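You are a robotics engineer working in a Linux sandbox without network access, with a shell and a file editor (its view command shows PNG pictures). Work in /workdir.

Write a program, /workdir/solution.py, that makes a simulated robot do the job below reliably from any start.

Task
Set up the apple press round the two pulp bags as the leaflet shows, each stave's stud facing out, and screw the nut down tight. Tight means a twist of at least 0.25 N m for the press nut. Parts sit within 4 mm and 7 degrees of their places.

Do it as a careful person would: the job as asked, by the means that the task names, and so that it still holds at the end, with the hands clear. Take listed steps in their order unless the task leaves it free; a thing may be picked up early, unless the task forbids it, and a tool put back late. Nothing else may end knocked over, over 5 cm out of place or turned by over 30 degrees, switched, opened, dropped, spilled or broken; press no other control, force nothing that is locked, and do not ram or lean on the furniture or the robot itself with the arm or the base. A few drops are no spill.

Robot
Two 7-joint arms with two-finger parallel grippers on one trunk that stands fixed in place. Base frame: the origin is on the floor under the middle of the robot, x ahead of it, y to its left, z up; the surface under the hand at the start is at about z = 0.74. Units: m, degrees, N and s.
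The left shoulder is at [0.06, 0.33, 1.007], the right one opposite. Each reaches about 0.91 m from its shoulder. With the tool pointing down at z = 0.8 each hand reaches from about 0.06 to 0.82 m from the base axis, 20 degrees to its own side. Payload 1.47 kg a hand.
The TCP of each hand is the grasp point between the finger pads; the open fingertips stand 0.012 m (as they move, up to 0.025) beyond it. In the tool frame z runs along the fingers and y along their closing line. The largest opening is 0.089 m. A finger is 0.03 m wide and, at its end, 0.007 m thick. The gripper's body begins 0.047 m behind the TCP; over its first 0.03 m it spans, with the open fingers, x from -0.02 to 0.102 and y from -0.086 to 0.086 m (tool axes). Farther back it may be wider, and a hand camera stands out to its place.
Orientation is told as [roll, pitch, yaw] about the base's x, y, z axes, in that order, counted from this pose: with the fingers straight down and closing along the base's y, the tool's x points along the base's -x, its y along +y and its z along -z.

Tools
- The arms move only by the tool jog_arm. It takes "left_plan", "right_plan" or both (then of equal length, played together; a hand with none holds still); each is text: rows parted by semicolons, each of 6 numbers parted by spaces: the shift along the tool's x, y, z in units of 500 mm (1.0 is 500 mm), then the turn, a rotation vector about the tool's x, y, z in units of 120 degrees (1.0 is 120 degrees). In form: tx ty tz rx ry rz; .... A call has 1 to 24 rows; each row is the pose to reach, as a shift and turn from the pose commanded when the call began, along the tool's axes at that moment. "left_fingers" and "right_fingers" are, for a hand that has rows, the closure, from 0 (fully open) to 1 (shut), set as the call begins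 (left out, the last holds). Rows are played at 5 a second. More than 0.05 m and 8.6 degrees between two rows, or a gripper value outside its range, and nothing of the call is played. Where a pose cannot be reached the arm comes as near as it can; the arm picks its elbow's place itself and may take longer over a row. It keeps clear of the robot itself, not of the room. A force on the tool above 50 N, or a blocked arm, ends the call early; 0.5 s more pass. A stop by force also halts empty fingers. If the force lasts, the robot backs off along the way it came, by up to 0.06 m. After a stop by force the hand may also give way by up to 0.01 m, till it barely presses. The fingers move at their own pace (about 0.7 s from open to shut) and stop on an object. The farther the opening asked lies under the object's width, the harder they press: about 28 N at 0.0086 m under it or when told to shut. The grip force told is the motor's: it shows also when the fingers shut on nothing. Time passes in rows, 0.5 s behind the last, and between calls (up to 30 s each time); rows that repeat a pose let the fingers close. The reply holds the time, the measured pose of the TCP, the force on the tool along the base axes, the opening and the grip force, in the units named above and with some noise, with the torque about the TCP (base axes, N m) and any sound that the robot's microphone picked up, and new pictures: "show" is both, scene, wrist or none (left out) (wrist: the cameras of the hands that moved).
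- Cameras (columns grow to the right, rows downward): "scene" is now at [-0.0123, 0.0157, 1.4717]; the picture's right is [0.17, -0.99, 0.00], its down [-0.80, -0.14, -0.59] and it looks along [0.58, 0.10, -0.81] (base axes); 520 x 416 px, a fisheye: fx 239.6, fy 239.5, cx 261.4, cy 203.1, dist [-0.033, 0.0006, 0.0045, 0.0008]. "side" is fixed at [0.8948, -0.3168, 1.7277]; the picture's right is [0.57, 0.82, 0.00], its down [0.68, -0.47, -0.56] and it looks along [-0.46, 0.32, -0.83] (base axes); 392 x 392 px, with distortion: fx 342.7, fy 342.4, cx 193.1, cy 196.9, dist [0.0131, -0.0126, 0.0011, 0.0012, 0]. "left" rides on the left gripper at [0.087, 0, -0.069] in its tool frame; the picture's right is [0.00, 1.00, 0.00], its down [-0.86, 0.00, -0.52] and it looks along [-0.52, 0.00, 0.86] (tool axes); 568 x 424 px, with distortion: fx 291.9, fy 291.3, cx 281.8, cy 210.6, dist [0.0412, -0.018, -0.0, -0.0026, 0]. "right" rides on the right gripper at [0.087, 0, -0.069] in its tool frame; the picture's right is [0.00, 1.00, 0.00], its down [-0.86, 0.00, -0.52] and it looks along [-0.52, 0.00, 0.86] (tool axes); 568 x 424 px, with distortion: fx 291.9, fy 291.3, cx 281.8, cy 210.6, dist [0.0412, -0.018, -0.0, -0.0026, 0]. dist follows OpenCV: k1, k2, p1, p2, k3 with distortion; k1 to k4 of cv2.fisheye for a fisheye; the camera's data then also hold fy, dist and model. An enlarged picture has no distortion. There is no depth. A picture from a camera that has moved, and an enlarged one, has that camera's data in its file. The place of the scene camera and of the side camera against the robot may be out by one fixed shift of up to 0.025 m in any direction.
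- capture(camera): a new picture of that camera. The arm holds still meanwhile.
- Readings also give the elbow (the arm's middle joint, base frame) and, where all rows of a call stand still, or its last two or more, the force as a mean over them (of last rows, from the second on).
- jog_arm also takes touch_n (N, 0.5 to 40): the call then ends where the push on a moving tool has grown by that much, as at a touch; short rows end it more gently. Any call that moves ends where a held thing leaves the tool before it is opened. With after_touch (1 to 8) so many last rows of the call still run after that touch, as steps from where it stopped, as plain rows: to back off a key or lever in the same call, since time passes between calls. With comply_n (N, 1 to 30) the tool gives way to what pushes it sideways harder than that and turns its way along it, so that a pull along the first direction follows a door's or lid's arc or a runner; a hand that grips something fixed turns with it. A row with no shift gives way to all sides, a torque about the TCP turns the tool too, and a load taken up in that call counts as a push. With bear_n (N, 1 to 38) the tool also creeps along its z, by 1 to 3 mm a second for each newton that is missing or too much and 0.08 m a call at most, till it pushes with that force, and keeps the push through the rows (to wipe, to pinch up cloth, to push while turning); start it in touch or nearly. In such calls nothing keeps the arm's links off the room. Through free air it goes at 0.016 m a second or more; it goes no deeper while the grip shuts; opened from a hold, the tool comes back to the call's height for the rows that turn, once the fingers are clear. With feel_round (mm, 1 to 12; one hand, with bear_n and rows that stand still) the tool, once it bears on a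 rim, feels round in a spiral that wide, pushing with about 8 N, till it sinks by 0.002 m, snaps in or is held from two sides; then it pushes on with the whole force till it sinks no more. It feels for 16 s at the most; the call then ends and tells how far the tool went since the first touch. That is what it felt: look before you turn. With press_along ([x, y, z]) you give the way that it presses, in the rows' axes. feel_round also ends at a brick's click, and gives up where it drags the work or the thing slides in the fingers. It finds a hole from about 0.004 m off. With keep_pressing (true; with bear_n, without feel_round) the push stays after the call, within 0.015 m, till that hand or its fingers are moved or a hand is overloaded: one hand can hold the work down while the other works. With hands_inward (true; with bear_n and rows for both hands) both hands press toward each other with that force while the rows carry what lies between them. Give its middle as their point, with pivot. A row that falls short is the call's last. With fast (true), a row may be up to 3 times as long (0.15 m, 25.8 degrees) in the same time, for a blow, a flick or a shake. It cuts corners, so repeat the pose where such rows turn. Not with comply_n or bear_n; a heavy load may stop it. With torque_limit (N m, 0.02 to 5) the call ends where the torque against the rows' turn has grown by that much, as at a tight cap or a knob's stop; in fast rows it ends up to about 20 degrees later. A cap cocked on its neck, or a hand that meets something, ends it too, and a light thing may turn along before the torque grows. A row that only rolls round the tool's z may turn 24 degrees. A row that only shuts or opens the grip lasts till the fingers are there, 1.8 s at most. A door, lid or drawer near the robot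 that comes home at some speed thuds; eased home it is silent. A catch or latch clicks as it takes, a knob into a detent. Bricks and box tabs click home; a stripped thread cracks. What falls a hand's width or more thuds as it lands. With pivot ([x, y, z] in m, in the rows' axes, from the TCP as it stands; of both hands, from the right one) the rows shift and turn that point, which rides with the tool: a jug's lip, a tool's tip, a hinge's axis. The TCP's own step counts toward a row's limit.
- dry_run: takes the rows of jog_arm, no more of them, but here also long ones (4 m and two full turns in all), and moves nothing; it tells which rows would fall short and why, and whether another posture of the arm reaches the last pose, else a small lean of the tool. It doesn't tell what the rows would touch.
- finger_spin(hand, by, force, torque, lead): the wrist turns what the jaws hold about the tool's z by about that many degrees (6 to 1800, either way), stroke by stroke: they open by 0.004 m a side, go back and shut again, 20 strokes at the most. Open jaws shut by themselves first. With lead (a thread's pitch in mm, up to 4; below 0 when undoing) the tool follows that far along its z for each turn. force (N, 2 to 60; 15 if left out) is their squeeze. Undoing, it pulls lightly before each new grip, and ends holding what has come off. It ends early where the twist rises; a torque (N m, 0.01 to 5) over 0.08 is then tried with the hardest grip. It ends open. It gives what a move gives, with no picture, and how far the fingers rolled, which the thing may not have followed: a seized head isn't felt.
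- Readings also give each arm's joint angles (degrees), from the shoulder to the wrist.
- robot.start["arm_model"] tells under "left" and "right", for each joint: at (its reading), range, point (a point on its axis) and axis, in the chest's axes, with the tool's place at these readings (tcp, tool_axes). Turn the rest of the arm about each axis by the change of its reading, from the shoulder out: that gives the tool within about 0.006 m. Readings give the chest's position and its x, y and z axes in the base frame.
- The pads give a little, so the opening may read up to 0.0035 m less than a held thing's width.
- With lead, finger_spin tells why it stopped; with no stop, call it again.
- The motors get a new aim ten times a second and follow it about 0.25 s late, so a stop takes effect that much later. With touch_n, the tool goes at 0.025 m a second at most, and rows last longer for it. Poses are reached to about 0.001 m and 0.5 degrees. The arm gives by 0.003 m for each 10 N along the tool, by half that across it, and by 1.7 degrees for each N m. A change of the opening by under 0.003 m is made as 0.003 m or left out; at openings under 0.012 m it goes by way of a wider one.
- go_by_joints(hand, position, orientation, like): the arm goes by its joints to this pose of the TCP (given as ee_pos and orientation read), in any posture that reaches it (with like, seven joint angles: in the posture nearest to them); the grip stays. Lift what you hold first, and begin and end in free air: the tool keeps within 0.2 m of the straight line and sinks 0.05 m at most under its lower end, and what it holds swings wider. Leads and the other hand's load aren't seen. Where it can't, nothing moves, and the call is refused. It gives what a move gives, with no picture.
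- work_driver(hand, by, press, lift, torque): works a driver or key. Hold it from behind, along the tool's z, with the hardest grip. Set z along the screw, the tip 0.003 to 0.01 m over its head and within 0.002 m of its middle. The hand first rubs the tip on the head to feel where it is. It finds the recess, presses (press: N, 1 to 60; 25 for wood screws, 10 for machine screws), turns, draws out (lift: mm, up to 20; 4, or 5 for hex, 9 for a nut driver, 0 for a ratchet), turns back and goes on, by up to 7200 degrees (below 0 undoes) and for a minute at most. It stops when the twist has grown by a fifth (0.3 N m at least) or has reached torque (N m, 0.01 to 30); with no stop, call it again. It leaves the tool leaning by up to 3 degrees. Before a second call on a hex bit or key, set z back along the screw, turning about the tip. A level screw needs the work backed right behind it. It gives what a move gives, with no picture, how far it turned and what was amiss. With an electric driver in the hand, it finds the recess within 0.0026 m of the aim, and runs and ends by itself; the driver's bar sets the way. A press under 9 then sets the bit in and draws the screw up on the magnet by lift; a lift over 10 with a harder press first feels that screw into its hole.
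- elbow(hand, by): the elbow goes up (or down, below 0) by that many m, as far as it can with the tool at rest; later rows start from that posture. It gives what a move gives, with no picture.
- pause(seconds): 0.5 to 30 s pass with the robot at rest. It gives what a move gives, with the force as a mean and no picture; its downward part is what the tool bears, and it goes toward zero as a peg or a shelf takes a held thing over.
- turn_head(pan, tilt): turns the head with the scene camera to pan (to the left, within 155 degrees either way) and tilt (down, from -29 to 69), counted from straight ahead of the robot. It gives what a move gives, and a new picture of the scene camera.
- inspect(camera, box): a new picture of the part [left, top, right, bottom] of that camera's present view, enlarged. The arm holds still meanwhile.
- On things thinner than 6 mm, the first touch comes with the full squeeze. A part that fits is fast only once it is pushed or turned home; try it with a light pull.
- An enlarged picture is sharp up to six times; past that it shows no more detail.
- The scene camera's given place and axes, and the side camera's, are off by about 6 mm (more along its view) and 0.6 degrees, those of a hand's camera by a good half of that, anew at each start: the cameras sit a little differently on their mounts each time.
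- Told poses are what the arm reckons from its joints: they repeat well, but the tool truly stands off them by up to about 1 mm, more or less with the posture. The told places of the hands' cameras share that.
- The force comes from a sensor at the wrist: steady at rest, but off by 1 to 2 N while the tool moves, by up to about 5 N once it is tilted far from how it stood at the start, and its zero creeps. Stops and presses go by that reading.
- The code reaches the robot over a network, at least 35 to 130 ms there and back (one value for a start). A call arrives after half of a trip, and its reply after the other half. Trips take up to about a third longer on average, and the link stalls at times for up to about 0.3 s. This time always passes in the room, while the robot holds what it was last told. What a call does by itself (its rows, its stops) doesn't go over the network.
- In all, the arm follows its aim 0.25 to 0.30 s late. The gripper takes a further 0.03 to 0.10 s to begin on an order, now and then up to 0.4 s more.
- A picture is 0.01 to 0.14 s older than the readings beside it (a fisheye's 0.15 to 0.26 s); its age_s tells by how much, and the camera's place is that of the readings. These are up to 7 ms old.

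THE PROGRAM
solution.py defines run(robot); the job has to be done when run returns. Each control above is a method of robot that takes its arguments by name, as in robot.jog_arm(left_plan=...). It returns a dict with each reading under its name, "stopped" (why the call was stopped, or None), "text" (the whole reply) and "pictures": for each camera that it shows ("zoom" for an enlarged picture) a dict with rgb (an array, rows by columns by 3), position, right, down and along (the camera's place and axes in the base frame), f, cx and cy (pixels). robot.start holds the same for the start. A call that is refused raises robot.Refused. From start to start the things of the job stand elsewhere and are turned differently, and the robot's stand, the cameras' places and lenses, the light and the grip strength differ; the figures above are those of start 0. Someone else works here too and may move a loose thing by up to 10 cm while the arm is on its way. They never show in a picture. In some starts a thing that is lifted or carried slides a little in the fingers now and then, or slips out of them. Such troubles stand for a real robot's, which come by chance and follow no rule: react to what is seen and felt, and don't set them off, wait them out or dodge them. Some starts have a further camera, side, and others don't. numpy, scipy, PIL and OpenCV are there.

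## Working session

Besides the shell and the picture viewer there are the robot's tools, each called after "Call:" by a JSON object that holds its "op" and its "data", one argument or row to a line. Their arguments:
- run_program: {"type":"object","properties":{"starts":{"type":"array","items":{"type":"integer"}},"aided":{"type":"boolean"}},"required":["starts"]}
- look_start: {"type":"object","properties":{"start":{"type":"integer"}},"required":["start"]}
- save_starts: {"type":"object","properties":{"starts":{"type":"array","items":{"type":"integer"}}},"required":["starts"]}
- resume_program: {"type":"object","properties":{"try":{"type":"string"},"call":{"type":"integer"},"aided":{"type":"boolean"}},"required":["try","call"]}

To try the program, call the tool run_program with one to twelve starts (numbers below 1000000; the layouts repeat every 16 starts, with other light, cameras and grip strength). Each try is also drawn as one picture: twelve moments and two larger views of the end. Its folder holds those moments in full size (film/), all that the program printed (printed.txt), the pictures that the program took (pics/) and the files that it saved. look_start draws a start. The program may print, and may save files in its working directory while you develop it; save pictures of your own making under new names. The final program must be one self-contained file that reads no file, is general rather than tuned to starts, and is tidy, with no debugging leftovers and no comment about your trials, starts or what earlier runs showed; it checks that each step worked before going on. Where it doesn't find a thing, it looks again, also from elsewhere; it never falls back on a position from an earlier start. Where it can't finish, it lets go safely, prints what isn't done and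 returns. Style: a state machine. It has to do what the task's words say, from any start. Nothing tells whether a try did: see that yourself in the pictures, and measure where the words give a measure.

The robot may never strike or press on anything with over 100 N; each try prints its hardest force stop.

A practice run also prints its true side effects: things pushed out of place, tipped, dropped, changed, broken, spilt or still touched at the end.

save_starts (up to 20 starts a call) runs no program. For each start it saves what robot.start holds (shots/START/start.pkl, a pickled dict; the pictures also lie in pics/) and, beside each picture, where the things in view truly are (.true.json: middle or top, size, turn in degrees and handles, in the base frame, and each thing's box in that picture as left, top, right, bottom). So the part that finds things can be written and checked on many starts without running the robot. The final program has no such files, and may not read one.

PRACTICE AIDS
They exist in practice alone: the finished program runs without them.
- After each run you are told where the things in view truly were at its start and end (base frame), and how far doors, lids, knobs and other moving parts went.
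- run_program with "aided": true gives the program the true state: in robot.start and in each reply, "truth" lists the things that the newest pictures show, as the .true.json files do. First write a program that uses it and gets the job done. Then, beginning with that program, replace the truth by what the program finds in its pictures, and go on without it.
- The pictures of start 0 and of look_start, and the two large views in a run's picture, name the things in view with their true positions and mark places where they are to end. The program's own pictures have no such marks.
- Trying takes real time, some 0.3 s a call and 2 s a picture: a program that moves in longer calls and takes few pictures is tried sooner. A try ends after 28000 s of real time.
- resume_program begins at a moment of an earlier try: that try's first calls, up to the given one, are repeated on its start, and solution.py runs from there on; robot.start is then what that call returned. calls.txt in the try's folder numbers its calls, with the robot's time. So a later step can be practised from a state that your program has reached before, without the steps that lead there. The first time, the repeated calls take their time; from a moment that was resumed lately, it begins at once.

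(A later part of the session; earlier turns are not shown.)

```bash
cd /workdir && cat src/f_bench.py src/h_plans.py
```

```text
# ---------------------------------------------------------------- what is known of the bench

MARGINS = 0.12, 0.04, -0.08
NUDGES = level(np.vstack([circle(9, 6), circle(16, 6, 30)]), 0) * MM
BRASS = 0.38
STUD_PROBES = STUD + MM * np.vstack([level(circle(radius, 6), x)[:, [2, 0, 1]]
                                     for x in (-1.5, 0, 1.5, 2.5) for radius in (1, 2.4)])


class Setback(Exception):
    """A step did not work out."""


class Part:
    """A thing on the bench, in a hand or in its seat."""

    def __init__(self, kind, T):
        self.kind, self.shape, self.pose = kind, kind.shape, T
        self.seat, self.stud_seen = None, False

    @property
    def middle(self):
        return place(self.pose, self.shape.middle)

    @property
    def body(self):
        return self.shape, self.pose


def overlaps(shape, T, others):
    """Whether a good bit of the shape would lie inside other things."""
    core = place(T, shape.core)
    return sum((other.distance(place(inverse(U), core)) < 0).sum() for other, U in others) > 0.1 * len(core)


def sunk_in(solids, T, others):
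    """How deep solids would lie in the bench or in other things."""
    return -gap(solids, T, others, min(0, place(T, solids.corners)[:, 2].min() - TABLE))


def stud_mark(T, views, blockers):
    """How much like brass the spot for a stave's stud looks; not a number if it is out of sight."""
    marks = []
    for view in views:
        points = place(T, STUD_PROBES)
        points = points[view.shows(points, 3, [*blockers, (BOARD, T)])]
        if len(points) >= 12:
            red, yellow, _ = (tones(sample(view.smooth, view.project(points)[0][None])[0]) - view.camera.table_tone).T
            marks.append(np.percentile(yellow - 1.2 * red, 60))
    return np.median(marks) if marks else np.nan


def find_stud(stave, views, blockers, resting=True):
    """Turns a stave's pose so that its stud is where the views show it, or else where it is likeliest.

    A stave that rests on its stud has that end a little higher.
    """
    twins = np.array([stave.pose @ twin for twin in STAVE_TWINS])
    marks = np.array([stud_mark(T, views, blockers) for T in twins])
    odds = 4 * twins[:, 2, 2] - twins[:, 2, 0] if resting and not stave.stud_seen else np.array([3, 0, 1, 2])
    limit = np.fmax.reduce(marks - 0.2, initial=BRASS)
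    best = np.argmax(odds + 20 * (marks > limit) - 20 * (marks < limit))
    stave.stud_seen = (marks > limit).sum() == 1 or (stave.stud_seen and best == 0)
    stave.pose = twins[best]


def has_slid(before, fit, view):
    """Whether a stave that is seen edge-on shows its ends or its stud elsewhere than they were taken to be."""
    foot = np.linalg.norm(place(fit.pose - before, -STAVE_HALF * Z))
    return foot > 3.5 * MM or fit.found[0] < 0.75 * fit.due[0] or stud_mark(fit.pose, [view], ()) < BRASS


class Bench:
    """The parts found so far."""

    def __init__(self):
        self.press = Part(BASES, on_table(0.5, 0, 0))
        self.parts, self.vacated = [self.press], []

    def of(self, kind):
        return [part for part in self.parts if part.kind is kind]

    def loose(self, kind):
        return [part for part in self.of(kind) if part.seat is None]

    def seated(self, kind):
        return [part for part in self.of(kind) if part.seat is not None]

    def is_on_press(self, point):
        return np.linalg.norm((point - self.press.pose[:3, 3])[:2]) < 0.1 and point[2] > TABLE + PRESS_FLOOR

    def strays(self):
        """The parts that are on the press but not in a seat."""
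        return [part for part in self.parts if part.seat is None and part.kind.grasps and self.is_on_press(part.middle)]

    def missing(self, kind):
        return kind.count - len(self.of(kind))

    def bodies(self, *spare):
        return [part.body for part in self.parts if part not in spare]

    def neighbours(self, parts):
        """The loose parts of other kinds that lie near any of these."""
        return [other for other in self.parts if other.seat is None and other.kind.grasps and other not in parts
                and gap(*other.body, [part.body for part in parts], 0.04) < 0.04]

    def move_press(self, T):
        """Takes a new pose for the press, and for all that sits on it."""
        change, self.press.pose = T @ inverse(self.press.pose), T
        for part in self.parts:
            if part.seat is not None:
                part.pose = change @ part.pose

    def fit(self, kind, guesses, views, *spare):
        """The best fit of a resting part from any of the guesses, tried against its lookalikes.

        Height and tilt are fitted only where they are open, and from more than one view.
        """
        middle = place(guesses[0], kind.shape.middle)
        views = best_views(views, middle, 6) or views
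        free = len(views) > 1 and (kind is STAVES or bool(kind.grasps) and self.is_on_press(middle))
        allowed = spread(8, 6, 6, 6, 10, 12) if free else spread(6, 6, 1, 0.3, 0.3, 8)
        lookalikes, blockers = [*kind.lookalikes, *(STAVE_ROLLS if free and kind is STAVES else ())], self.bodies(*spare)
        racks = [rack.body for rack in self.of(RACKS) if kind.grasps]

        def best(poses):
            fits = [Fit(kind.shape, T, views, allowed, (6, 4, 2.5, 1.5), blockers, own=free) for T in poses]
            for fit in fits:
                fit.cover = coverage(kind.shape, fit.pose, kind.colour, views, blockers, racks)
                if kind.grasps and fit.quality > 0.5 * kind.sure:
                    fit.cover *= np.clip(2 - sunk_in(kind.rests[0].shape, fit.pose, blockers) / (3.5 * MM), 0, 1)
            return favouring(fits[0], fits[1:], 0.05 * (len(views) == 1))
        fit, merit = best(guesses), 0
        while lookalikes and fit.quality > 0.5 * kind.sure and fit.merit > merit + 0.05:
            fit, merit = best([fit.pose] + [fit.pose @ change for change in lookalikes]), fit.merit
        if kind is STAVES:
            fit.pose = raised(fit.pose, sunk_in(BOARD, fit.pose, ()))
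        return fit

    def fit_on_spindle(self, nut, views):
        """The best fit of the nut at any height and turn on the spindle's thread."""
        fit = max((Fit(NUT, raised(self.press.pose, height * MM) @ T, views, spread(2, 2, 3, 1, 1, 10), blockers=self.bodies(nut))
                   for height in (190, 196, 202) for T in turns(20, 180)), key=lambda fit: fit.quality)
        fit.cover = coverage(NUT, fit.pose, RED, views, self.bodies(nut))
        return fit

    def search(self, kind, guesses, views, effort):
        """Adds what the views show of the missing parts of a kind. More effort tries more, and asks less."""
        fits = []
        for poses in guesses:
            taken = [(kind.shape, fit.pose) for fit in fits if fit.convinces(kind.sure + MARGINS[0])]
            if len(taken) < self.missing(kind) + 1 and not overlaps(kind.shape, poses[0], taken):
                nudged = [shift(by) @ poses[0] for by in NUDGES[:6 * effort]]
                fits.append(self.fit(kind, poses[:4 + 4 * effort] + nudged, views))
        for fit in sorted(fits, key=lambda fit: -fit.merit):
            good = fit.convinces(kind.sure + MARGINS[effort])
            if good and self.missing(kind) and not overlaps(kind.shape, fit.pose, self.bodies()):
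                self.parts.append(Part(kind, fit.pose))
                if kind is STAVES:
                    find_stud(self.parts[-1], views, self.bodies(self.parts[-1]))

    def find_press(self, views):
        """Looks for the press base where it was, then all over; its sockets leave ten turns, its spout tells which."""
        before = self.press.pose
        fit = self.fit(BASES, [before], views, self.press)
        if not fit.convinces(BASES.sure):
            space = Space(views, (0.25, -0.45), (0.85, 0.45), RED, ())
            bowl, round_it = np.vstack([circle(radius, 48) for radius in (80, 95)]), circle(110, 64)
            likeness = space.likeness(level(bowl, 45) * MM, level(round_it, 50) * MM)
            spot = space.low[:2] + CELL * np.array(np.unravel_index(likeness.argmax(), likeness.shape))
            self.move_press(on_table(*spot, heading(before)))
            guesses = [on_table(*spot + by * MM, yaw) for by in (0, *circle(8, 6)) for yaw in (-12, 0, 12)]
            fit = self.fit(BASES, guesses, views, self.press)
        if not fit.convinces(0.45):
            self.move_press(before)
            raise Setback('the press base is not in sight')
        self.move_press(max((fit.pose @ T for T in turns(36)), key=lambda T: coverage(SPOUT, T, RED, views, ())))

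    def press_as_shown(self, view, hands=()):
        """The press's pose as a near view shows it; None if that shows it to have been moved."""
        fit = press_fit(self.press.pose, view, self.bodies(self.press) + list(hands))
        if fit.quality > BASES.sure:
            return fit.pose
        return self.press.pose if fit.count < 60 else None

    def is_seated(self, part, views):
        """Whether the views show a part near enough to its seat. The thin hoop has to fit closely."""
        fit = Fit(part.shape, part.pose, views, spread(3, 3, 3, 3, 3, 5), blockers=self.bodies(part))
        return (fit.quality > part.kind.sure + (0.05 if part.kind is HOOPS else -0.1) and apart(fit.pose, part.pose)[1] < 5.5
                and np.linalg.norm(place(fit.pose, part.shape.middle) - part.middle) < 3.5 * MM)

    def lean(self, stave, views):
        """How far the top of a seated stave stands out beyond its place; None if the views show it to be gone."""
        foot = shift(0, 0, -STAVE_HALF)
        fits = [Fit(STAVE, stave.pose @ foot @ turn(Y, angle) @ inverse(foot), views, spread(1, 1, 0.5, 0.5, 1, 1),
                    (2.5, 1.5, 1), self.bodies(stave)) for angle in (0, -3, -5, 3, 5)]
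        fit = favouring(fits[0], fits[1:], 0.08)
        if fit.count > 40 and coverage(STAVE, fit.pose, WOOD, views, self.bodies(stave)) < 0.4:
            return None
        return place(inverse(stave.pose) @ fit.pose, STAVE_HALF * Z)[0]

    def refit(self, part, views, margin):
        """Measures a resting part again; tells whether it is still about where it was."""
        fit = self.fit(part.kind, [part.pose], views, part) if part.seat is None else self.fit_on_spindle(part, views)
        if not fit.convinces(part.kind.sure + margin):
            return False
        part.pose = fit.pose
        if part.kind is STAVES:
            find_stud(part, views, self.bodies(part))
        return True

    def survey(self, views, low, high):
        """Measures the loose things that the views show again, and searches an area for those that are missing.

        Things that don't fit beyond doubt are searched for anew. What is only in the way is never forgotten.
        """
        def is_shown(part):
            outline = place(part.pose, part.shape.points[::5])
            return sum(view.shows(outline, 20, self.bodies(part)).mean() > 0.5 for view in views) >= 2
        doubtful = [part for part in self.parts if part.seat is None and part.kind is not BASES
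                    and is_shown(part) and not self.refit(part, views, MARGINS[0])]
        self.parts = [part for part in self.parts if part not in doubtful]
        for effort, kind in itertools.product(range(len(MARGINS)), KINDS):
            if self.missing(kind):
                likely = Space(views, low, high, kind.colour, self.parts).guesses(kind.rests)
                guesses = [[part.pose] for part in doubtful if part.kind is kind]
                guesses += itertools.islice(likely, 2 * self.missing(kind) + 2 + 4 * effort)
                self.search(kind, guesses, views, effort)
        for part in doubtful:
            if not part.kind.grasps and self.missing(part.kind) and not overlaps(*part.body, self.bodies()):
                self.parts.append(part)

    def spans(self, spots):
        """Which spots lie among the things that stand on the bench, and so on its top."""
        hull = ConvexHull([part.middle[:2] for part in self.parts] + self.vacated).equations
        return (spots @ hull[:, :2].T + hull[:, 2]).max(-1) < 0


# ---------------------------------------------------------------- planning

# Each plan names the arm and the part, and the pose and posture in which the tool is to act.
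Pick = collections.namedtuple('Pick', 'arm part tool posture way opening grasp')
Drag = collections.namedtuple('Drag', 'arm part tool posture way opening by')
Placing = collections.namedtuple('Placing', 'arm part tool posture opening seat place')
HandOver = collections.namedtuple('HandOver', 'arm part tool posture grasp taker_posture')

PASSING_SLACK, STAND_OFF = 7 * MM, 0.06
STROKE = [turn(Z, a) for a in range(0, 181, 20)]


def cheapest(options, work_out, enough=4):
    """The best cost and plan from options that each begin with what they cost at the least.

    `work_out` takes the rest of an option and gives what it adds to that cost with the plan, or None.
    """
    best = np.inf, None
    for cost, *option in sorted(options, key=lambda option: option[0]):
        if cost >= best[0] or not enough:
            break
        if found := work_out(*option):
            best, enough = min(best, (cost + found[0], found[1]), key=lambda pair: pair[0]), enough - 1
    return best


@contextlib.contextmanager
def supposing(part, T):
    """Takes a part to be elsewhere for a while."""
    before, part.pose = part.pose, T
    try:
        yield
    finally:
        part.pose = before


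def finger_room(part, grasp, things):
    """The tool's pose and the opening with the most room for a grasp, and the cost of what they lack."""
    def room(short, slack):
        tool = backed(part.pose @ grasp.pose, short)
        if place(tool, fingers(whole_mm(grasp.width)).corners)[:, 2].min() < TABLE + 0.8 * MM:
            return 0
        return min(Mover(grasp.width + 2 * by, things).room(tool, 4 * MM, 0) for by in (slack, 0))

    def work_out(short, slack):
        if (found := room(short, slack)) >= MM:
            return 0.25 * (4 - found / MM), (backed(part.pose @ grasp.pose, short), grasp.width + 2 * slack)
        return None
    slacks = part.kind.slack
    if room(grasp.short, slacks[-1]) < MM:
        return np.inf, None
    return cheapest([((0.08 * short + 0.2 * (slacks[0] - slack)) / MM, short, slack)
                     for short in np.unique(np.linspace(0, grasp.short, 4)) for slack in slacks], work_out)


def can_pass(tool, width, grasp):
    """Whether a hand can come to a grasp while the other holds the part at `tool`, and that one can then leave."""
    hands = [(raised(tool, 2), width + 2 * PASSING_SLACK), (raised(grasp.pose, 2), grasp.width + 2 * PASSING_SLACK)]
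    return all(Mover(opening, [(gripper(whole_mm(other_opening)), U)]).room(backed(T, by), 0.007) >= 0.007
               for by in np.linspace(0, STAND_OFF, 4) for (T, opening), (U, other_opening) in (hands, hands[::-1]))


class Planner:
    """Finds ways to take, pass and put down parts. Each method gives a cost and a plan, or infinity and None."""

    def __init__(self, bench, arms):
        self.bench, self.arms, self.failed = bench, arms, []

    def reaches(self, arm, tools):
        """For each pose of the tool a posture and its cost, which is higher where much the same has failed."""
        postures, costs = arm.chain.postures(tools, arm.joints)
        for T in self.failed:
            differences = abs(np.reshape(tools, (-1, 4, 4)) - T)
            costs += 1.5 * ((differences[:, :3, 3].max(1) < 0.012) & (differences[:, :3, :3].max((1, 2)) < 0.2))
        return zip(postures, costs)

    def approach(self, arm, part, grasp, posture):
        """Works out a pick by one grasp: the way in for the open hand, and a way out with the part."""
        things = self.bench.bodies(part)
        cost, found = finger_room(part, grasp, things)
        if not found or not arm.links_are_free(posture):
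            return None
        tool, opening = found
        if part.seat is not None and arm.trace([tool @ turned for turned in STROKE], posture) is None:
            return None
        way_in = arm.way_out(Mover(opening, things + [part.body]), tool, posture)
        load = [] if part.seat is not None else [(part.shape, inverse(tool) @ part.pose)]
        way_out = way_in and arm.way_out(Mover(grasp.width, things, load), tool, posture)
        if not way_out:
            return None
        cost += 0.2 * (len(way_in[0]) > 2) + 0.8 * (len(way_out[0]) > 2)
        return cost, Pick(arm, part, tool, way_in[1], way_in[0][::-1], opening, grasp)

    def pick(self, parts, seats):
        """Taking one of the parts for one of the seats, or with no seats to lay it aside."""
        @functools.cache
        def seating_cost(arm, grasp):
            only = parts[0] if len(parts) == 1 else None
            return self.seating(arm, parts[0].kind, inverse(grasp.pose), grasp.width, seats, only)[0]

        def onward_cost(arm, part, grasp):
            if grasp in part.kind.setting and seating_cost(arm, grasp) < np.inf:
                return seating_cost(arm, grasp)
            if part.kind is STAVES:
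                for taking in STAVE_TOPS:
                    if can_pass(grasp.pose, grasp.width, taking) and seating_cost(arm.other, taking) < np.inf:
                        return 1.2
                if any(can_pass(grasp.pose, grasp.width, taking) for taking in STAVE_BOTTOMS):
                    return 3
            return 8

        def work_out(arm, part, grasp, posture):
            found = self.approach(arm, part, grasp, posture)
            return found and (found[0] + (onward_cost(arm, part, grasp) if seats else 0), found[1])
        ways = [(part, grasp) for part in parts for grasp in part.kind.grasps if points_down(part.pose @ grasp.pose, 60)]
        tools, options = [part.pose @ grasp.pose for part, grasp in ways], []
        for arm in self.arms if ways else ():
            for (part, grasp), tool, (posture, cost) in zip(ways, tools, self.reaches(arm, tools)):
                cost += grasp.cost + 1 + tool[2, 2] - 8 * (part.middle[2] - TABLE) - 0.3 * arm.other.is_home
                options.append((cost, arm, part, grasp, posture))
        return cheapest(options, work_out, 8)

    def seating(self, arm, kind, hold, width, seats, part):
        """Putting a part that an arm holds so into one of the seats."""
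        things = self.bench.bodies(part)

        def work_out(seat, T, tool, posture):
            slacks = [(min(Mover(width + 2 * by, things).room(tool, 3 * MM) for by in (slack, 0)), slack)
                      for slack in (5 * MM, 4 * MM, 3 * MM)]
            room, slack = max(slacks, key=lambda pair: pair[0] + 0.4 * pair[1])
            path = [tool @ turned for turned in (STROKE if kind is NUTS else STROKE[:1])]
            if room < MM or not arm.links_are_free(posture) or arm.trace(path, posture) is None:
                return None
            over = tool @ hold @ shift(kind.entry) @ inverse(hold)
            way_in = arm.way_out(Mover(width, things, [(kind.shape, hold)]), over, posture)
            if not way_in or not arm.way_out(Mover(width + 2 * slack, things + [(kind.shape, tool @ hold)]), tool, posture):
                return None
            return 0.3 * (3 - room / MM), Placing(arm, part, tool, posture, width + 2 * slack, seat, T)
        strays = [stray.body for stray in self.bench.strays() if stray is not part]
        places = [(seat, T, raised(self.bench.press.pose @ T @ inverse(hold), kind.drop))
                  for seat in seats for T in kind.seats[seat] if gap(kind.shape, self.bench.press.pose @ T, strays, MM) > 0]
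        places = [(seat, T, tool) for seat, T, tool in places if points_down(tool, 15 if kind in (WASHERS, NUTS) else 45)]
        found = self.reaches(arm, [tool for _, _, tool in places]) if places else ()
        return cheapest([(cost + 0.25 * seats.index(seat), seat, T, tool, posture)
                         for (seat, T, tool), (posture, cost) in zip(places, found)], work_out, 3)

    def meeting_spots(self, arm):
        """Poses in the air beside the press for a part that has its top turned towards an arm."""
        middle = self.bench.press.pose[:3, 3]
        return [shift(middle + [-0.1, y, 0.21]) @ turn(Z, arm.sign * towards) @ turn(Y, lean) @ roll
                for y in (0.19, -0.19) for towards in (60, 90, 120) for lean in (0, 25, 50, 75) for roll in turns(30)]

    def hand_over(self, giver, seats):
        """Passing a stave so that the other hand has it by its top end or, failing that, by its bottom end."""
        part, taker, held_at = giver.held, giver.other, inverse(giver.hold)
        things = self.bench.bodies(part)
        tops = [(grasp.cost + self.seating(taker, STAVES, inverse(grasp.pose), grasp.width, seats, part)[0], grasp)
                for grasp in STAVE_TOPS if can_pass(held_at, giver.width, grasp)]
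        takings = sorted([pair for pair in tops if pair[0] < np.inf], key=lambda pair: pair[0])[:6]
        end = np.eye(4) if takings else turn(X, 180)
        takings = takings or [(grasp.cost, grasp) for grasp in STAVE_BOTTOMS if can_pass(held_at, giver.width, grasp)][:8]
        if not takings:
            return np.inf, None
        spots = [T @ end for T in self.meeting_spots(taker)] + [part.pose]
        gives = [(cost - 0.6 * giver.is_at(T @ held_at), T, posture)
                 for T, (posture, cost) in zip(spots, self.reaches(giver, [T @ held_at for T in spots]))]
        pairs = list(itertools.product(sorted(gives, key=lambda give: give[0])[:90], takings))
        takes = self.reaches(taker, [T @ grasp.pose for (_, T, _), (_, grasp) in pairs])

        def work_out(T, posture, grasp, taker_posture):
            for arm, tool, joints in ((giver, T @ held_at, posture), (taker, T @ grasp.pose, taker_posture)):
                if not all(Mover(0.05, things, [(STAVE, inverse(tool) @ T)]).is_free(backed(tool, by))
                           for by in (0, STAND_OFF)) or arm.trace([backed(tool, STAND_OFF)], joints) is None:
                    return None
            if giver.links_are_free(posture, taker_posture) and taker.links_are_free(taker_posture, posture):
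                return 0, HandOver(giver, part, T @ held_at, posture, grasp, taker_posture)
            return None
        return cheapest([(give + taking + take, T, posture, grasp, taker_posture)
                         for ((give, T, posture), (taking, grasp)), (taker_posture, take) in zip(pairs, takes)], work_out)

    def free_spots(self, part):
        """The roomiest spots on the bench among the things, each some way from the others."""
        spots = np.mgrid[-0.3:0.3:0.02, -0.6:0.6:0.02].reshape(2, -1).T + self.bench.press.pose[:2, 3]
        spots = spots[self.bench.spans(spots)]
        rooms = np.min([solids.distance(place(inverse(T), level(spots, TABLE + height)))
                        for solids, T in self.bench.bodies(part) for height in (0.005, 0.04)], 0)
        chosen = []
        for spot in spots[np.argsort(-rooms)]:
            if len(chosen) < 16 and all(np.linalg.norm(spot - other) > 0.05 for other in chosen):
                chosen.append(spot)
        return chosen

    def clearing(self, arm, seats):
        """Putting what an arm holds on a free spot from where it can go on to one of the seats.

        What can't be laid flat is put down as it hangs in the fingers.
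        """
        part = arm.held
        things = self.bench.bodies(part)

        def work_out(T, tool, posture):
            opening = arm.width + 2 * part.kind.slack[0]
            room = Mover(opening, things, [(part.shape, arm.hold)]).room(tool, 0.03, 0)
            if room < 0.006 or Mover(opening, ()).room(tool, 0, TABLE - 0.01) < 0 or not arm.links_are_free(posture):
                return None
            with supposing(part, T):
                onward = min(self.pick([part], seats)[0], 12) if seats else 0
            return 60 * (0.03 - room) + onward, Placing(arm, part, tool, posture, opening, None, T)

        def best(stances):
            places = [on_table(*spot, yaw) @ Rest(part.shape, 1, 1, stance).pose
                      for spot in self.free_spots(part) for stance in stances for yaw in range(0, 360, 30)]
            places = [T for T in places if points_down(T @ inverse(arm.hold), 55)]
            tools = [T @ inverse(arm.hold) for T in places]
            found = self.reaches(arm, tools) if tools else ()
            return cheapest([(cost + 1 + tool[2, 2], T, tool, posture)
                             for T, tool, (posture, cost) in zip(places, tools, found)], work_out, 8)
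        flat = best(part.kind.stances)
        return flat if flat[1] else best([pose((DOWN @ arm.hold)[:3, :3])])

    def drag(self, parts, seats):
        """Drawing one of the parts, with shut fingers on its top, to where it can be taken."""
        def work_out(arm, part, tool, posture):
            things = self.bench.bodies(part)
            way_in = Mover(0, things).room(tool, 4 * MM, 0) >= 4 * MM and arm.way_out(Mover(0, things), tool, posture)
            if not way_in or not arm.links_are_free(posture):
                return None
            mover = Mover(0, things, [(part.shape, inverse(tool) @ part.pose)])

            def leads_on(by):
                if mover.is_clear([*finely([tool, shift(by) @ tool]), tool], 3 * MM, 0, 0):
                    with supposing(part, shift(by) @ part.pose):
                        cost = self.pick([part], seats)[0]
                    return cost < np.inf and (cost, Drag(arm, part, tool, way_in[1], way_in[0][::-1], 0, by))
                return None
            ways = [way * length for way in level(circle(1, 16, heading(tool)), 0) for length in (0.02, 0.035, 0.05)]
            best = cheapest([(10 * np.linalg.norm(by) - 40 * mover.room(shift(by) @ tool, 0.025, 0), by)
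                             for by in ways if self.bench.spans((part.middle + by)[:2]) or by[:2] @ (
                                 self.bench.press.pose[:2, 3] - part.middle[:2]) > 0], leads_on, 2)
            return best[1] and best
        tops = [(part, grasp, next(T for T in (raised(part.pose @ grasp.pose, h) for h in np.arange(0, 0.2, 0.002))
                                   if Mover(0, [part.body]).room(T, MM, 0) >= MM))
                for part in parts for grasp in part.kind.grasps
                if points_down(part.pose @ grasp.pose, 18) and np.ptp(place(part.pose, part.shape.corners)[:, 2]) < 0.045]
        return cheapest([(cost + grasp.cost, arm, part, tool, posture) for arm in (self.arms if tops else ())
                         for (part, grasp, tool), (posture, cost) in zip(tops, self.reaches(arm, [T for *_, T in tops]))],
                        work_out, 2)
```

```bash
cd /workdir && cat src/g_arms.py
```

```text
# ---------------------------------------------------------------- the arms

DOWN = pose(np.diag([-1.0, 1.0, -1.0]))
DETOURS = sorted(itertools.product((0, -0.1, -0.2, 0.1), (0, -0.12, 0.12), (0.0, 0.06, 0.14, 0.24)), key=np.linalg.norm)
SIDEWAYS = level(circle(1, 8), 0)
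# How a part may have moved in the fingers: slid, turned about the pads' middle, or been caught askew.
SLIDES = np.array([0, 5, 10]) * MM
TWISTS = [shift(0, 0, 15 * MM) @ turn(Y, a) @ shift(0, 0, -15 * MM) for a in (0, 4, -4, 8, -8, 13, -13, 20, -20, 29, -29)]
ASKEW = [shift(x * MM, 0, z * MM) @ turn(Z, a) for x in (0, -5, 5) for z in (0, -6, 6) for a in (0, 14, -14, 28, -28)]
FREE, CRUISE = 25 * MM, TABLE + 0.09
EASY_REACH, FULL_REACH = 0.63, 0.645
GIVE = np.array([0, 0, 0.3 * MM, np.radians(1.7), np.radians(1.7), 0])


def points_down(tool, within):
    return -tool[2, 2] > np.cos(np.radians(within))


class NoWay(Setback):
    """An arm can't go where it is wanted, though it has touched nothing."""


class Chain:
    """An arm's kinematics, worked out for many postures at once (radians)."""

    STIFFNESS = np.array([0.1, 0.1, 1, 0, 0.3, 0, 0.05])

    def __init__(self, start, side):
        model = start['arm_model'][side]
        chest = pose(np.transpose(start['chest axes']), start['chest position'])
        self.tool = chest @ pose(np.transpose(model['tool_axes']), model['tcp'])
        self.at, (self.low, self.high) = np.radians(model['at']), np.radians(model['range']).T
        self.points = np.vstack([place(chest, model['point']), self.tool[:3, 3]])
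        self.axes = unit(np.array(model['axis']) @ chest[:3, :3].T)
        self.crosses = np.array([np.cross(np.eye(3), axis) for axis in self.axes])

    def forward(self, q):
        """The tool's poses, and a point on each joint's axis with that axis."""
        angle = (q - self.at)[..., None, None]
        turns = np.eye(3) + np.sin(angle) * self.crosses + (1 - np.cos(angle)) * (self.crosses @ self.crosses)
        tools = np.tile(shift(self.points[0]), (len(q), 1, 1))
        points, axes = np.empty((2, len(q), 7, 3))
        R, p = tools[:, :3, :3], tools[:, :3, 3]
        for j in range(7):
            points[:, j], axes[:, j] = p, R @ self.axes[j]
            R = R @ turns[:, j]
            p = p + R @ (self.points[j + 1] - self.points[j])
        tools[:, :3, :3], tools[:, :3, 3] = R @ self.tool[:3, :3], p
        return tools, points, axes

    def crowding(self, q):
        """How far each joint is inside the margin at its range's ends, with its sign."""
        return np.maximum(0, q - self.high + 0.45) - np.maximum(0, self.low + 0.45 - q)

    def strain(self, q):
        return (self.STIFFNESS * q ** 2 + 20 * self.crowding(q) ** 2).sum(-1)

    def solve(self, goals, q, steps=30, easily=True):
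        """Postures near q for the goals, and whether they reach them; easily means with the wrist near and high."""
        for step in range(steps):
            tools, points, axes = self.forward(q)
            spin = Rotation.from_matrix(goals[:, :3, :3] @ tools[:, :3, :3].transpose(0, 2, 1)).as_rotvec()
            miss = np.hstack([goals[:, :3, 3] - tools[:, :3, 3], 0.3 * spin])
            rates = np.concatenate([np.cross(axes, tools[:, None, :3, 3] - points), 0.3 * axes], 2)
            late = step >= steps - 6
            ease = (0 if late else -0.3) * (self.STIFFNESS * q + 5 * self.crowding(q))
            square = rates.transpose(0, 2, 1) @ rates + (1e-5 if late else 1e-3) * np.eye(6)
            wanted = miss - np.einsum('nj,njk->nk', ease, rates)
            change = ease + (rates @ np.linalg.solve(square, wanted[..., None]))[..., 0]
            q = q + change / np.maximum(1, abs(change).max(1, keepdims=True) / 0.4)
            q = np.clip(q, self.low + 0.05, self.high - 0.05)
        span = np.linalg.norm(points[:, 5] - points[:, 1], axis=1)
        within = (span < EASY_REACH) & (points[:, 5, 2] > tools[:, 2, 3]) if easily else span < FULL_REACH
        return q, within & (np.linalg.norm(miss, axis=1) < MM)

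    def postures(self, goals, near):
        """For each goal the best posture and its cost, which is infinite where it is out of reach."""
        goals = np.array(goals).reshape(-1, 4, 4)
        wrist = goals[:, :3, 3] - 0.2 * goals[:, :3, 2] - self.points[0]
        seeds = np.tile([[0, 0, 0, 1.7, 0, 1.4, roll] for roll in (-2.0, 0, 2.0)] + [near], (len(goals), 1, 1))
        seeds[:, :3, 0] = self.axes[0, 2] * np.arctan2(wrist[:, 1:2], wrist[:, :1])
        q, reached = self.solve(np.repeat(goals, 4, 0), seeds.reshape(-1, 7))
        cost = np.where(reached, self.strain(q) + 0.15 * abs(q - near).max(1), np.inf).reshape(-1, 4)
        return q.reshape(-1, 4, 7)[np.arange(len(goals)), cost.argmin(1)], cost.min(1)

    def bones(self, q):
        """Points along the middle of the arm from the shoulder to the wrist."""
        points = self.forward(q)[1][:, [1, 3, 4, 6]]
        share = np.arange(0, 1, 0.2)[:, None, None, None]
        return np.concatenate(points[:, :-1] * (1 - share) + points[:, 1:] * share, axis=1)


def line(start, goal, step=0.04, angle=7.5):
    """Poses in even steps on the straight way to the goal."""
    x = untwist(inverse(start) @ goal)
    count = int(max(np.linalg.norm(x[:3]) / step, np.degrees(np.linalg.norm(x[3:])) / angle)) + 1
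    return [start @ twist(x * k / count) for k in range(1, count + 1)]


def paced(poses, step=0.045, angle=8.0):
    """Rows along a path that start and end gently."""
    lengths = [max(d / step, a / angle) for d, a in map(apart, poses, poses[1:])]
    marks = np.concatenate([[0], np.cumsum(lengths)])
    rows, done, pace = [], 0.0, 0.0
    while done < marks[-1] - 1e-9:
        pace = min(1.0, pace + 0.4, max(0.08, 0.6 * (marks[-1] - done)))
        done = min(done + pace, marks[-1])
        k = min(np.searchsorted(marks, done) - 1, len(lengths) - 1)
        rows.append(poses[k] @ twist(untwist(inverse(poses[k]) @ poses[k + 1]) * (done - marks[k]) / lengths[k]))
    return rows + [poses[-1]]


def finely(poses, step=0.006):
    return [poses[0], *joined(*[line(a, b, step, 3) for a, b in zip(poses, poses[1:])])]


class Mover:
    """A gripper at some opening with what it carries, and the things that both have to keep off."""

    def __init__(self, opening, things, load=()):
        self.things, self.moving = things, [(gripper(whole_mm(opening)), np.eye(4)), *load]

    def room(self, tool, within, floor=TABLE):
        """The least room all round at a pose of the tool, up to `within`."""
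        for solids, hold in self.moving:
            T = tool @ hold
            within = gap(solids, T, self.things, min(within, place(T, solids.corners)[:, 2].min() - floor))
        return within

    def is_free(self, tool):
        """Whether a pose is in free air, where the arm may move fast and by its joints."""
        return self.room(tool, FREE, CRUISE) >= FREE

    def is_clear(self, path, margin, growth=0.2, floor=TABLE):
        """Whether a path keeps the margin, or gains on the room at its ends where that is less."""
        ends = [(T[:3, 3], self.room(T, margin, floor)) for T in (path[0], path[-1])]
        for k in sorted(range(len(path)), key=lambda k: (k % 4 != 1, k)):
            need = min(margin, *(room - MM + growth * np.linalg.norm(path[k][:3, 3] - at) for at, room in ends))
            if self.room(path[k], margin, floor) < need:
                return False
        return True

    def ways_out(self, T):
        """Ways from a pose into free air, the plainest first: straight up, or first some other way."""
        if self.is_free(T):
            yield [T]
        aslant = [unit(Z + aside * way) for aside in (0.35, 1, 8) for way in SIDEWAYS]
        for growth, ways in ((0.15, [Z, -T[:3, 2]]), (0, [Z, -T[:3, 2]]), (0.15, aslant), (0, aslant)):
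            for way in ways:
                if not self.is_clear([*finely([T, shift(way * 0.024) @ T], 0.004), T], 0.003, growth):
                    continue
                for distance in (0,) if way is Z else (0.03, 0.05, 0.08):
                    bend = shift(way * distance) @ T
                    out = next(filter(self.is_free, (raised(bend, h) for h in np.arange(0, 0.23, 0.015))), None)
                    if out is not None and self.is_clear(finely([T, bend, out]), 0.003, growth):
                        yield [T, out] if way is Z else [T, bend, out]
                        break


class Arm:
    """One arm with its gripper and camera. It plans its ways round what the bench knows of."""

    def __init__(self, robot, side, bench):
        self.robot, self.side, self.bench = robot, side, bench
        self.sign = 1 if side == 'left' else -1
        self.other = self.held = self.hold = self.width = None
        self.read(robot.start)
        self.chain, self.camera = Chain(robot.start, side), Camera(robot.start['pictures'][side], self.tool)
        self.home = self.camera.aimed((0.36, self.sign * 0.52, 1.17), (0.40, self.sign * 0.48, TABLE), 180)

    def read(self, reply):
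        def reading(name):
            return np.array(reply[f'{self.side}_{name}'], float)
        axes = Rotation.from_euler('xyz', reading('orientation'), degrees=True).as_matrix()
        self.tool = pose(axes, reading('ee_pos')) @ DOWN
        self.joints = np.radians(reading('joint angles'))
        self.opening, self.wrench = float(reading('opening')), np.append(reading('contact_force'), reading('moment'))
        if self.held:
            self.held.pose = self.tool @ self.hold

    def take(self, part, width):
        self.held, self.hold, self.width = part, inverse(self.tool) @ part.pose, width

    def grips(self, width):
        return width - 4.5 * MM < self.opening < width + 3.5 * MM

    def call(self, control, **arguments):
        try:
            reply = getattr(self.robot, control)(**arguments)
        except self.robot.Refused as refusal:
            raise NoWay(f'{control} was refused: {refusal}') from refusal
        self.read(reply)
        self.other.read(reply)
        for arm in (self, self.other):
            if arm.held and arm.opening < 4 * MM:
                lost, arm.held = arm.held, None
                self.bench.parts.remove(lost)
                raise Setback(f'the {lost.kind.name} left the {arm.side} hand')
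        return reply

    def play(self, rows, opening=None, **options):
        """Plays poses as rows; tells why they were stopped, if they were."""
        if opening is not None:
            options[f'{self.side}_fingers'] = float(np.clip(1 - opening / FULL_OPENING, 0, 1))
        base = self.tool
        for first in range(0, len(rows), 24):
            steps = [untwist(inverse(base) @ row) / np.repeat([0.5, np.radians(120)], 3)
                     for row in rows[first:first + 24]]
            options[f'{self.side}_plan'] = ';'.join(' '.join(f'{v:.6f}' for v in step) for step in steps)
            stopped = self.call('jog_arm', **options)['stopped']
            if stopped:
                return stopped
            base = rows[first + len(steps) - 1]
        return None

    def check_free(self, stopped):
        if stopped:
            raise Setback(f'the {self.side} arm was stopped ({stopped})')

    def move(self, *goals, speed=0.2, **options):
        """Moves on straight lines through the goals, in free air."""
        speed = min(speed, self.held.kind.speed) if self.held else speed
        self.check_free(self.play(paced([self.tool, *goals], speed / 5), **options))
        if apart(self.tool, goals[-1])[0] > 6 * MM:
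            raise NoWay(f'the {self.side} arm fell short')

    def feel(self, goal, force, step=5 * MM, via=()):
        """Moves slowly towards the goal; tells whether it touched something on the way."""
        legs = itertools.pairwise([self.tool, *via, goal])
        return bool(self.play(joined(*[line(a, b, step, 2) for a, b in legs]), touch_n=force))

    def fingers(self, opening):
        self.play([self.tool], opening)

    def picture(self, target=None, radius=None):
        """A picture of everything in sight, or an enlarged one of a ball round the target."""
        if target is None:
            taken = self.robot.capture(camera=self.side)['pictures'][self.side]
        else:
            window = self.camera.window(self.tool, target, radius)
            taken = self.robot.inspect(camera=self.side, box=window)['pictures']['zoom']
        return View(taken, self.camera, self.tool, self.opening)

    @property
    def body(self):
        return gripper(whole_mm(self.opening)), self.tool

    def mover(self, opening=None):
        things = self.bench.bodies(self.held) + [self.other.body]
        load = [(self.held.shape, self.hold)] if self.held else []
        return Mover(self.opening if opening is None else opening, things, load)

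    def link_room(self, postures, other_posture):
        """The links' room to spare from the things on the bench and, if its posture is given, the other arm."""
        bones = self.chain.bones(postures).reshape(-1, 3)
        rooms = [solids.nearest(place(inverse(T), bones), 0.08) - 0.08
                 for solids, T in self.bench.bodies(self.held, self.other.held)]
        if other_posture is not None:
            tools = self.chain.forward(postures)[0]
            hands = np.vstack([tools[:, :3, 3] - 0.08 * tools[:, :3, 2], bones])
            rooms.append(np.linalg.norm(hands[:, None] - self.other.chain.bones(other_posture[None])[0], axis=2).min() - 0.15)
        return min([bones[:, 2].min() - CRUISE, *rooms])

    def links_are_free(self, posture, other_posture=None):
        return self.link_room(posture[None], other_posture) >= 0

    def trace(self, poses, posture, easily=False):
        """The posture in which the arm ends if it follows the poses from the given one; None if it can't."""
        for T in poses:
            (posture,), (reached,) = self.chain.solve(T[None], posture[None], 6, easily)
            if not reached:
                return None
        return posture

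    def way_out(self, mover, T, posture, easily=True):
        """The first of a mover's ways out that the arm can follow, with its last posture."""
        for way in itertools.islice(mover.ways_out(T), 24):
            if (last := self.trace(way[1:], posture, easily)) is not None:
                return way, last
        return None

    def can_swing(self, mover, first, last):
        """Whether the even way between two postures is clear, and within the bounds that go_by_joints keeps."""
        postures = np.linspace(first, last, int(abs(last - first).max() / 0.05) + 2)
        path, points, _ = self.chain.forward(postures)
        ends, wrist = path[[0, -1], :3, 3], points[:, 5, 2]
        off_line = np.linalg.norm(path[:, :3, 3] - np.linspace(*ends, len(path)), axis=1).max()
        if off_line > 0.19 or path[:, 2, 3].min() < ends[:, 2].min() - 0.045:
            return False
        if wrist.min() < min(ends[:, 2].min(), wrist[0]) - 0.015:
            return False
        least = min(0, *(self.link_room(end[None], self.other.joints) for end in (first, last))) - 3 * MM
        return (self.link_room(postures, self.other.joints) > max(least, -0.04)
                and mover.is_clear(path, FREE - 2 * MM, 0, CRUISE))

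    def route(self, goal, posture):
        """Legs to the goal: a pose each, with a posture where the arm is to go by its joints."""
        mover = self.mover()
        if mover.room(goal, MM) < MM or self.link_room(posture[None], self.other.joints) < -0.02:
            return None
        if abs(posture - self.joints).max() < 0.3 and apart(self.tool, goal)[0] < 0.1:
            if mover.is_clear(finely([self.tool, goal]), 0.012):
                return [(goal, None)]
        leave, arrive = (self.way_out(mover, *end, easily=False) for end in ((self.tool, self.joints), (goal, posture)))
        if not leave or not arrive:
            return None
        vias = self.vias(mover, leave[1], arrive[1])
        if vias is None:
            return None
        way_out, way_in = ([(T, None) for T in way] for way in (leave[0][1:], arrive[0][-2::-1]))
        return [*way_out, *vias, (arrive[0][-1], arrive[1]), *way_in]

    def vias(self, mover, first, last):
        """Up to two poses, with their postures, by way of which the arm can swing between two postures."""
        if self.can_swing(mover, first, last):
            return []
        halfway = np.linspace(first, last, 9)[[4, 2, 6, 0, 8]]
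        vias = np.array([shift(by) @ T for by in DETOURS for T in self.chain.forward(halfway)[0]])
        postures, reached = self.chain.solve(vias, np.tile(halfway, (len(DETOURS), 1)), 10)
        starts, ends = [], []
        for via in zip(vias[reached], postures[reached]):
            if mover.room(via[0], 0.04, CRUISE) >= 0.04 and self.links_are_free(via[1], self.other.joints):
                from_first, to_last = self.can_swing(mover, first, via[1]), self.can_swing(mover, via[1], last)
                if from_first and to_last:
                    return [via]
                starts += [via] if from_first else []
                ends += [via] if to_last else []
        for one, two in itertools.product(starts[::len(starts) // 6 + 1], ends[::len(ends) // 6 + 1]):
            if self.can_swing(mover, one[1], two[1]):
                return [one, two]
        return None

    def swing(self, goal, posture):
        """Goes evenly by the joints to a posture.

        It takes the same way by rows where the robot refuses that, and with a load that has to go slowly.
        """
        if not self.held or self.held.kind.speed == np.inf:
            angles = Rotation.from_matrix((goal @ DOWN)[:3, :3]).as_euler('xyz', degrees=True)
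            with contextlib.suppress(NoWay):
                return self.check_free(self.call('go_by_joints', hand=self.side, position=goal[:3, 3].tolist(),
                                                 orientation=angles.tolist(), like=np.degrees(posture).tolist())['stopped'])
        return self.move(*self.chain.forward(np.linspace(self.joints, posture, 30)[1:-1])[0], goal)

    def is_at(self, goal):
        distance, angle = apart(self.tool, goal)
        return distance < 2 * MM and angle < 1

    def follow(self, legs):
        for goal, posture in legs:
            if posture is not None:
                self.swing(goal, posture)
            elif not self.is_at(goal):
                self.move(goal, speed=0.12)

    def travel(self, goals, costs=0.0, postures=None):
        """Goes to the easiest of the goals that it can get to, and returns its index."""
        if postures is None:
            postures, strains = self.chain.postures(goals, self.joints)
            costs = costs + strains
        costs = costs + np.zeros(len(goals))
        for k in np.argsort(costs)[:min(10, np.isfinite(costs).sum())]:
            with contextlib.suppress(NoWay):
                if postures[k] is not None and (legs := self.route(goals[k], postures[k])):
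                    self.follow(legs)
                    return k
        raise NoWay(f'the {self.side} arm has no clear way')

    def leave(self):
        """Gets out into free air; by feel, upwards and towards the shoulder, where the known things leave no way."""
        with contextlib.suppress(NoWay):
            if found := self.way_out(self.mover(), self.tool, self.joints, easily=False):
                self.follow([(T, None) for T in found[0]])
                return
        inwards = unit(self.chain.points[1] - self.tool[:3, 3])
        if self.feel(raised(self.tool, 0.05), 12) or self.feel(shift(0.05 * (inwards + Z)) @ self.tool, 12):
            raise Setback(f'the {self.side} hand is caught')

    def lift_inwards(self, distance):
        """Lifts the load aslant and away from the robot where there is room, to carry it well over the bench."""
        mover, bend = self.mover(), raised(self.tool, 0.015)
        for share, aside in itertools.product((1, 0.6), (0, 35, -35)):
            way = [bend, shift(share * distance * turn(Z, aside)[:3, 0] + 0.045 * Z) @ bend]
            if (mover.is_clear([*finely([self.tool, *way]), self.tool], 0.012, 0.15)
                    and self.trace(way, self.joints, easily=True) is not None):
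                self.move(*way, speed=0.12)
                return

    def ease_in(self, way, opening):
        """Follows a way, by feel where the room gets scarce; tells how far short of its end it stopped."""
        mover, path = self.mover(opening), finely([self.tool, *way], 0.005)
        near = next((k for k, T in enumerate(path) if mover.room(T, 0.012) < 0.012), len(path) - 1)
        if near > 6:
            self.move(*path[1:near], opening=opening)
        elif abs(self.opening - opening) > 3 * MM:
            self.fingers(opening)
        self.play(path[near * (near > 6):], touch_n=6)
        return apart(self.tool, way[-1])[0]

    def nudge(self, goal):
        """Makes a small move, and gives the force and the moment at rest."""
        self.play([goal] * 4)
        return self.wrench

    def settle(self, seat, weight):
        """Lowers the load in small steps on to the very middle of its seat, and lets it turn till that bears it."""
        unloaded = self.nudge(self.tool) + weight * np.append(Z, np.cross(seat[:3, 3] - self.tool[:3, 3], Z))
        height, touched = 8 * MM, False
        if self.feel(raised(seat, height + MM) @ inverse(self.hold), 3, 3 * MM):
            return False
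        goal = raised(seat, height) @ inverse(self.hold)
        for step in range(36):
            load, off = self.nudge(goal) - unloaded, (self.held.pose - seat)[:3, 3]
            touched = touched or load[2] > -0.8 * weight
            if off[2] < -3 * MM:
                break
            if abs(load[2]) < 0.3 * weight and np.linalg.norm(load[3:5]) < 0.025 * weight:
                return True
            if touched:
                goal = self.tool @ twist(((GIVE * load).reshape(2, 3) @ self.tool[:3, :3]).ravel())
            else:
                height -= MM * (height > 3.5 * MM or np.linalg.norm(off[:2]) < 0.5 * MM or step > 14)
                goal = raised(seat, height) @ inverse(self.hold)
        return False

    def push_upright(self, stave, side):
        """Pushes a seated stave's top with the flank of the shut fingers, from outside (side 1) or inside (-1)."""
        tips = stave.pose @ shift(side * 19.5 * MM, 0, STAVE_HALF - 7 * MM)
        ends = [backed(tips @ T @ DOWN, fingertip(0)) for T in turns(180)]
        starts = [shift(side * 12 * MM * stave.pose[:3, 0]) @ T for T in ends]
        self.leave()
        self.fingers(0)
        mover = Mover(0, self.bench.bodies(stave))
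        blocked = [0 if mover.is_clear(finely(way), MM) and mover.room(way[0], MM) > 0 else np.inf for way in zip(starts, ends)]
        k = self.travel([raised(T, 0.035) for T in starts], np.array(blocked))
        if not self.feel(starts[k], 4):
            self.feel(ends[k], 4, 2 * MM)
        self.move(raised(self.tool, 0.035), speed=0.08)

    def grip(self, part, width):
        """Shuts the fingers on a part, which leaves the other hand if that has it."""
        opening = self.opening
        self.fingers(0)
        if not self.grips(width):
            self.fingers(opening)
            raise Setback(f'the {self.side} hand missed the {part.kind.name}')
        self.other.held = None
        self.take(part, width)

    def release(self, opening):
        self.held = None
        self.fingers(opening)

    def measure_load(self, *views):
        """Fits how the held part sits in the fingers, in which it may have slid or turned."""
        part, closing = self.held, abs(self.hold[1, :3])
        allowed = spread(*4 - 3.2 * closing, *1.5 + 7 * closing)
        blockers = self.bench.bodies(part) + [self.body] * (views[-1].camera is not self.camera)

        def fitted(guesses, allowed):
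            return [Fit(part.shape, T, views, allowed, blockers=blockers, play=0.15) for T in guesses]
        fit, = fitted([part.pose], allowed)
        if fit.quality < part.kind.sure + 0.2:
            ways = [-Z] if points_down(self.tool, 25) else [-Z, self.tool[:3, 2]]
            slid = [shift(by * way) @ self.tool @ T @ self.hold for way in ways for by in SLIDES for T in TWISTS]
            fit = favouring(fit, fitted(slid, allowed), 0.08)
        if fit.quality < part.kind.sure + (0.2 if part.kind is STAVES and closing[1] > 0.8 else 0.05):
            fit = favouring(fit, fitted([fit.pose @ change for change in ASKEW], spread(4, 4, 4, 8, 8, 8)), 0.1)
        if fit.quality < part.kind.sure - 0.1:
            raise Setback(f'the {part.kind.name} cannot be made out in the {self.side} hand')
        part.pose = fit.pose
        self.take(part, self.width)
        return fit

    @property
    def is_home(self):
        return apart(self.tool, self.home)[0] < 0.11

    def go_home(self):
        if not self.is_home:
            self.travel([self.home, raised(self.home, 0.08), shift(0.1, 0, 0) @ self.home], np.arange(3))

    def ready_to_look(self):
        self.other.go_home()
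        if self.opening < FULL_OPENING - 3 * MM:
            self.leave()
            if self.mover(FULL_OPENING).room(self.tool, 5 * MM) < 5 * MM:
                self.go_home()
            self.fingers(FULL_OPENING)

    def aim(self, eye, target, yaw):
        """Brings the camera to a point, turned by about yaw; tells whether it could get there."""
        asides = np.array([0, 30, -30, 60, -60, 120, -120, 180])
        try:
            self.travel([self.camera.aimed(eye, target, yaw + aside) for aside in asides], abs(asides) / 20)
        except NoWay:
            return False
        return True

    def look(self, target, sights, distance, costs=0.0):
        """Turns the camera to a target along any of the lines of sight, which point away from it."""
        eyes = [target + distance * unit(sight) for sight in sights]
        goals = [self.camera.aimed(eye, target, yaw) for eye in eyes for yaw in range(0, 360, 30)]
        mover = self.mover()
        blocked = [0 if mover.is_free(goal) else np.inf for goal in goals]
        return self.travel(goals, np.repeat(costs + np.zeros(len(sights)), 12) + blocked) // 12
```

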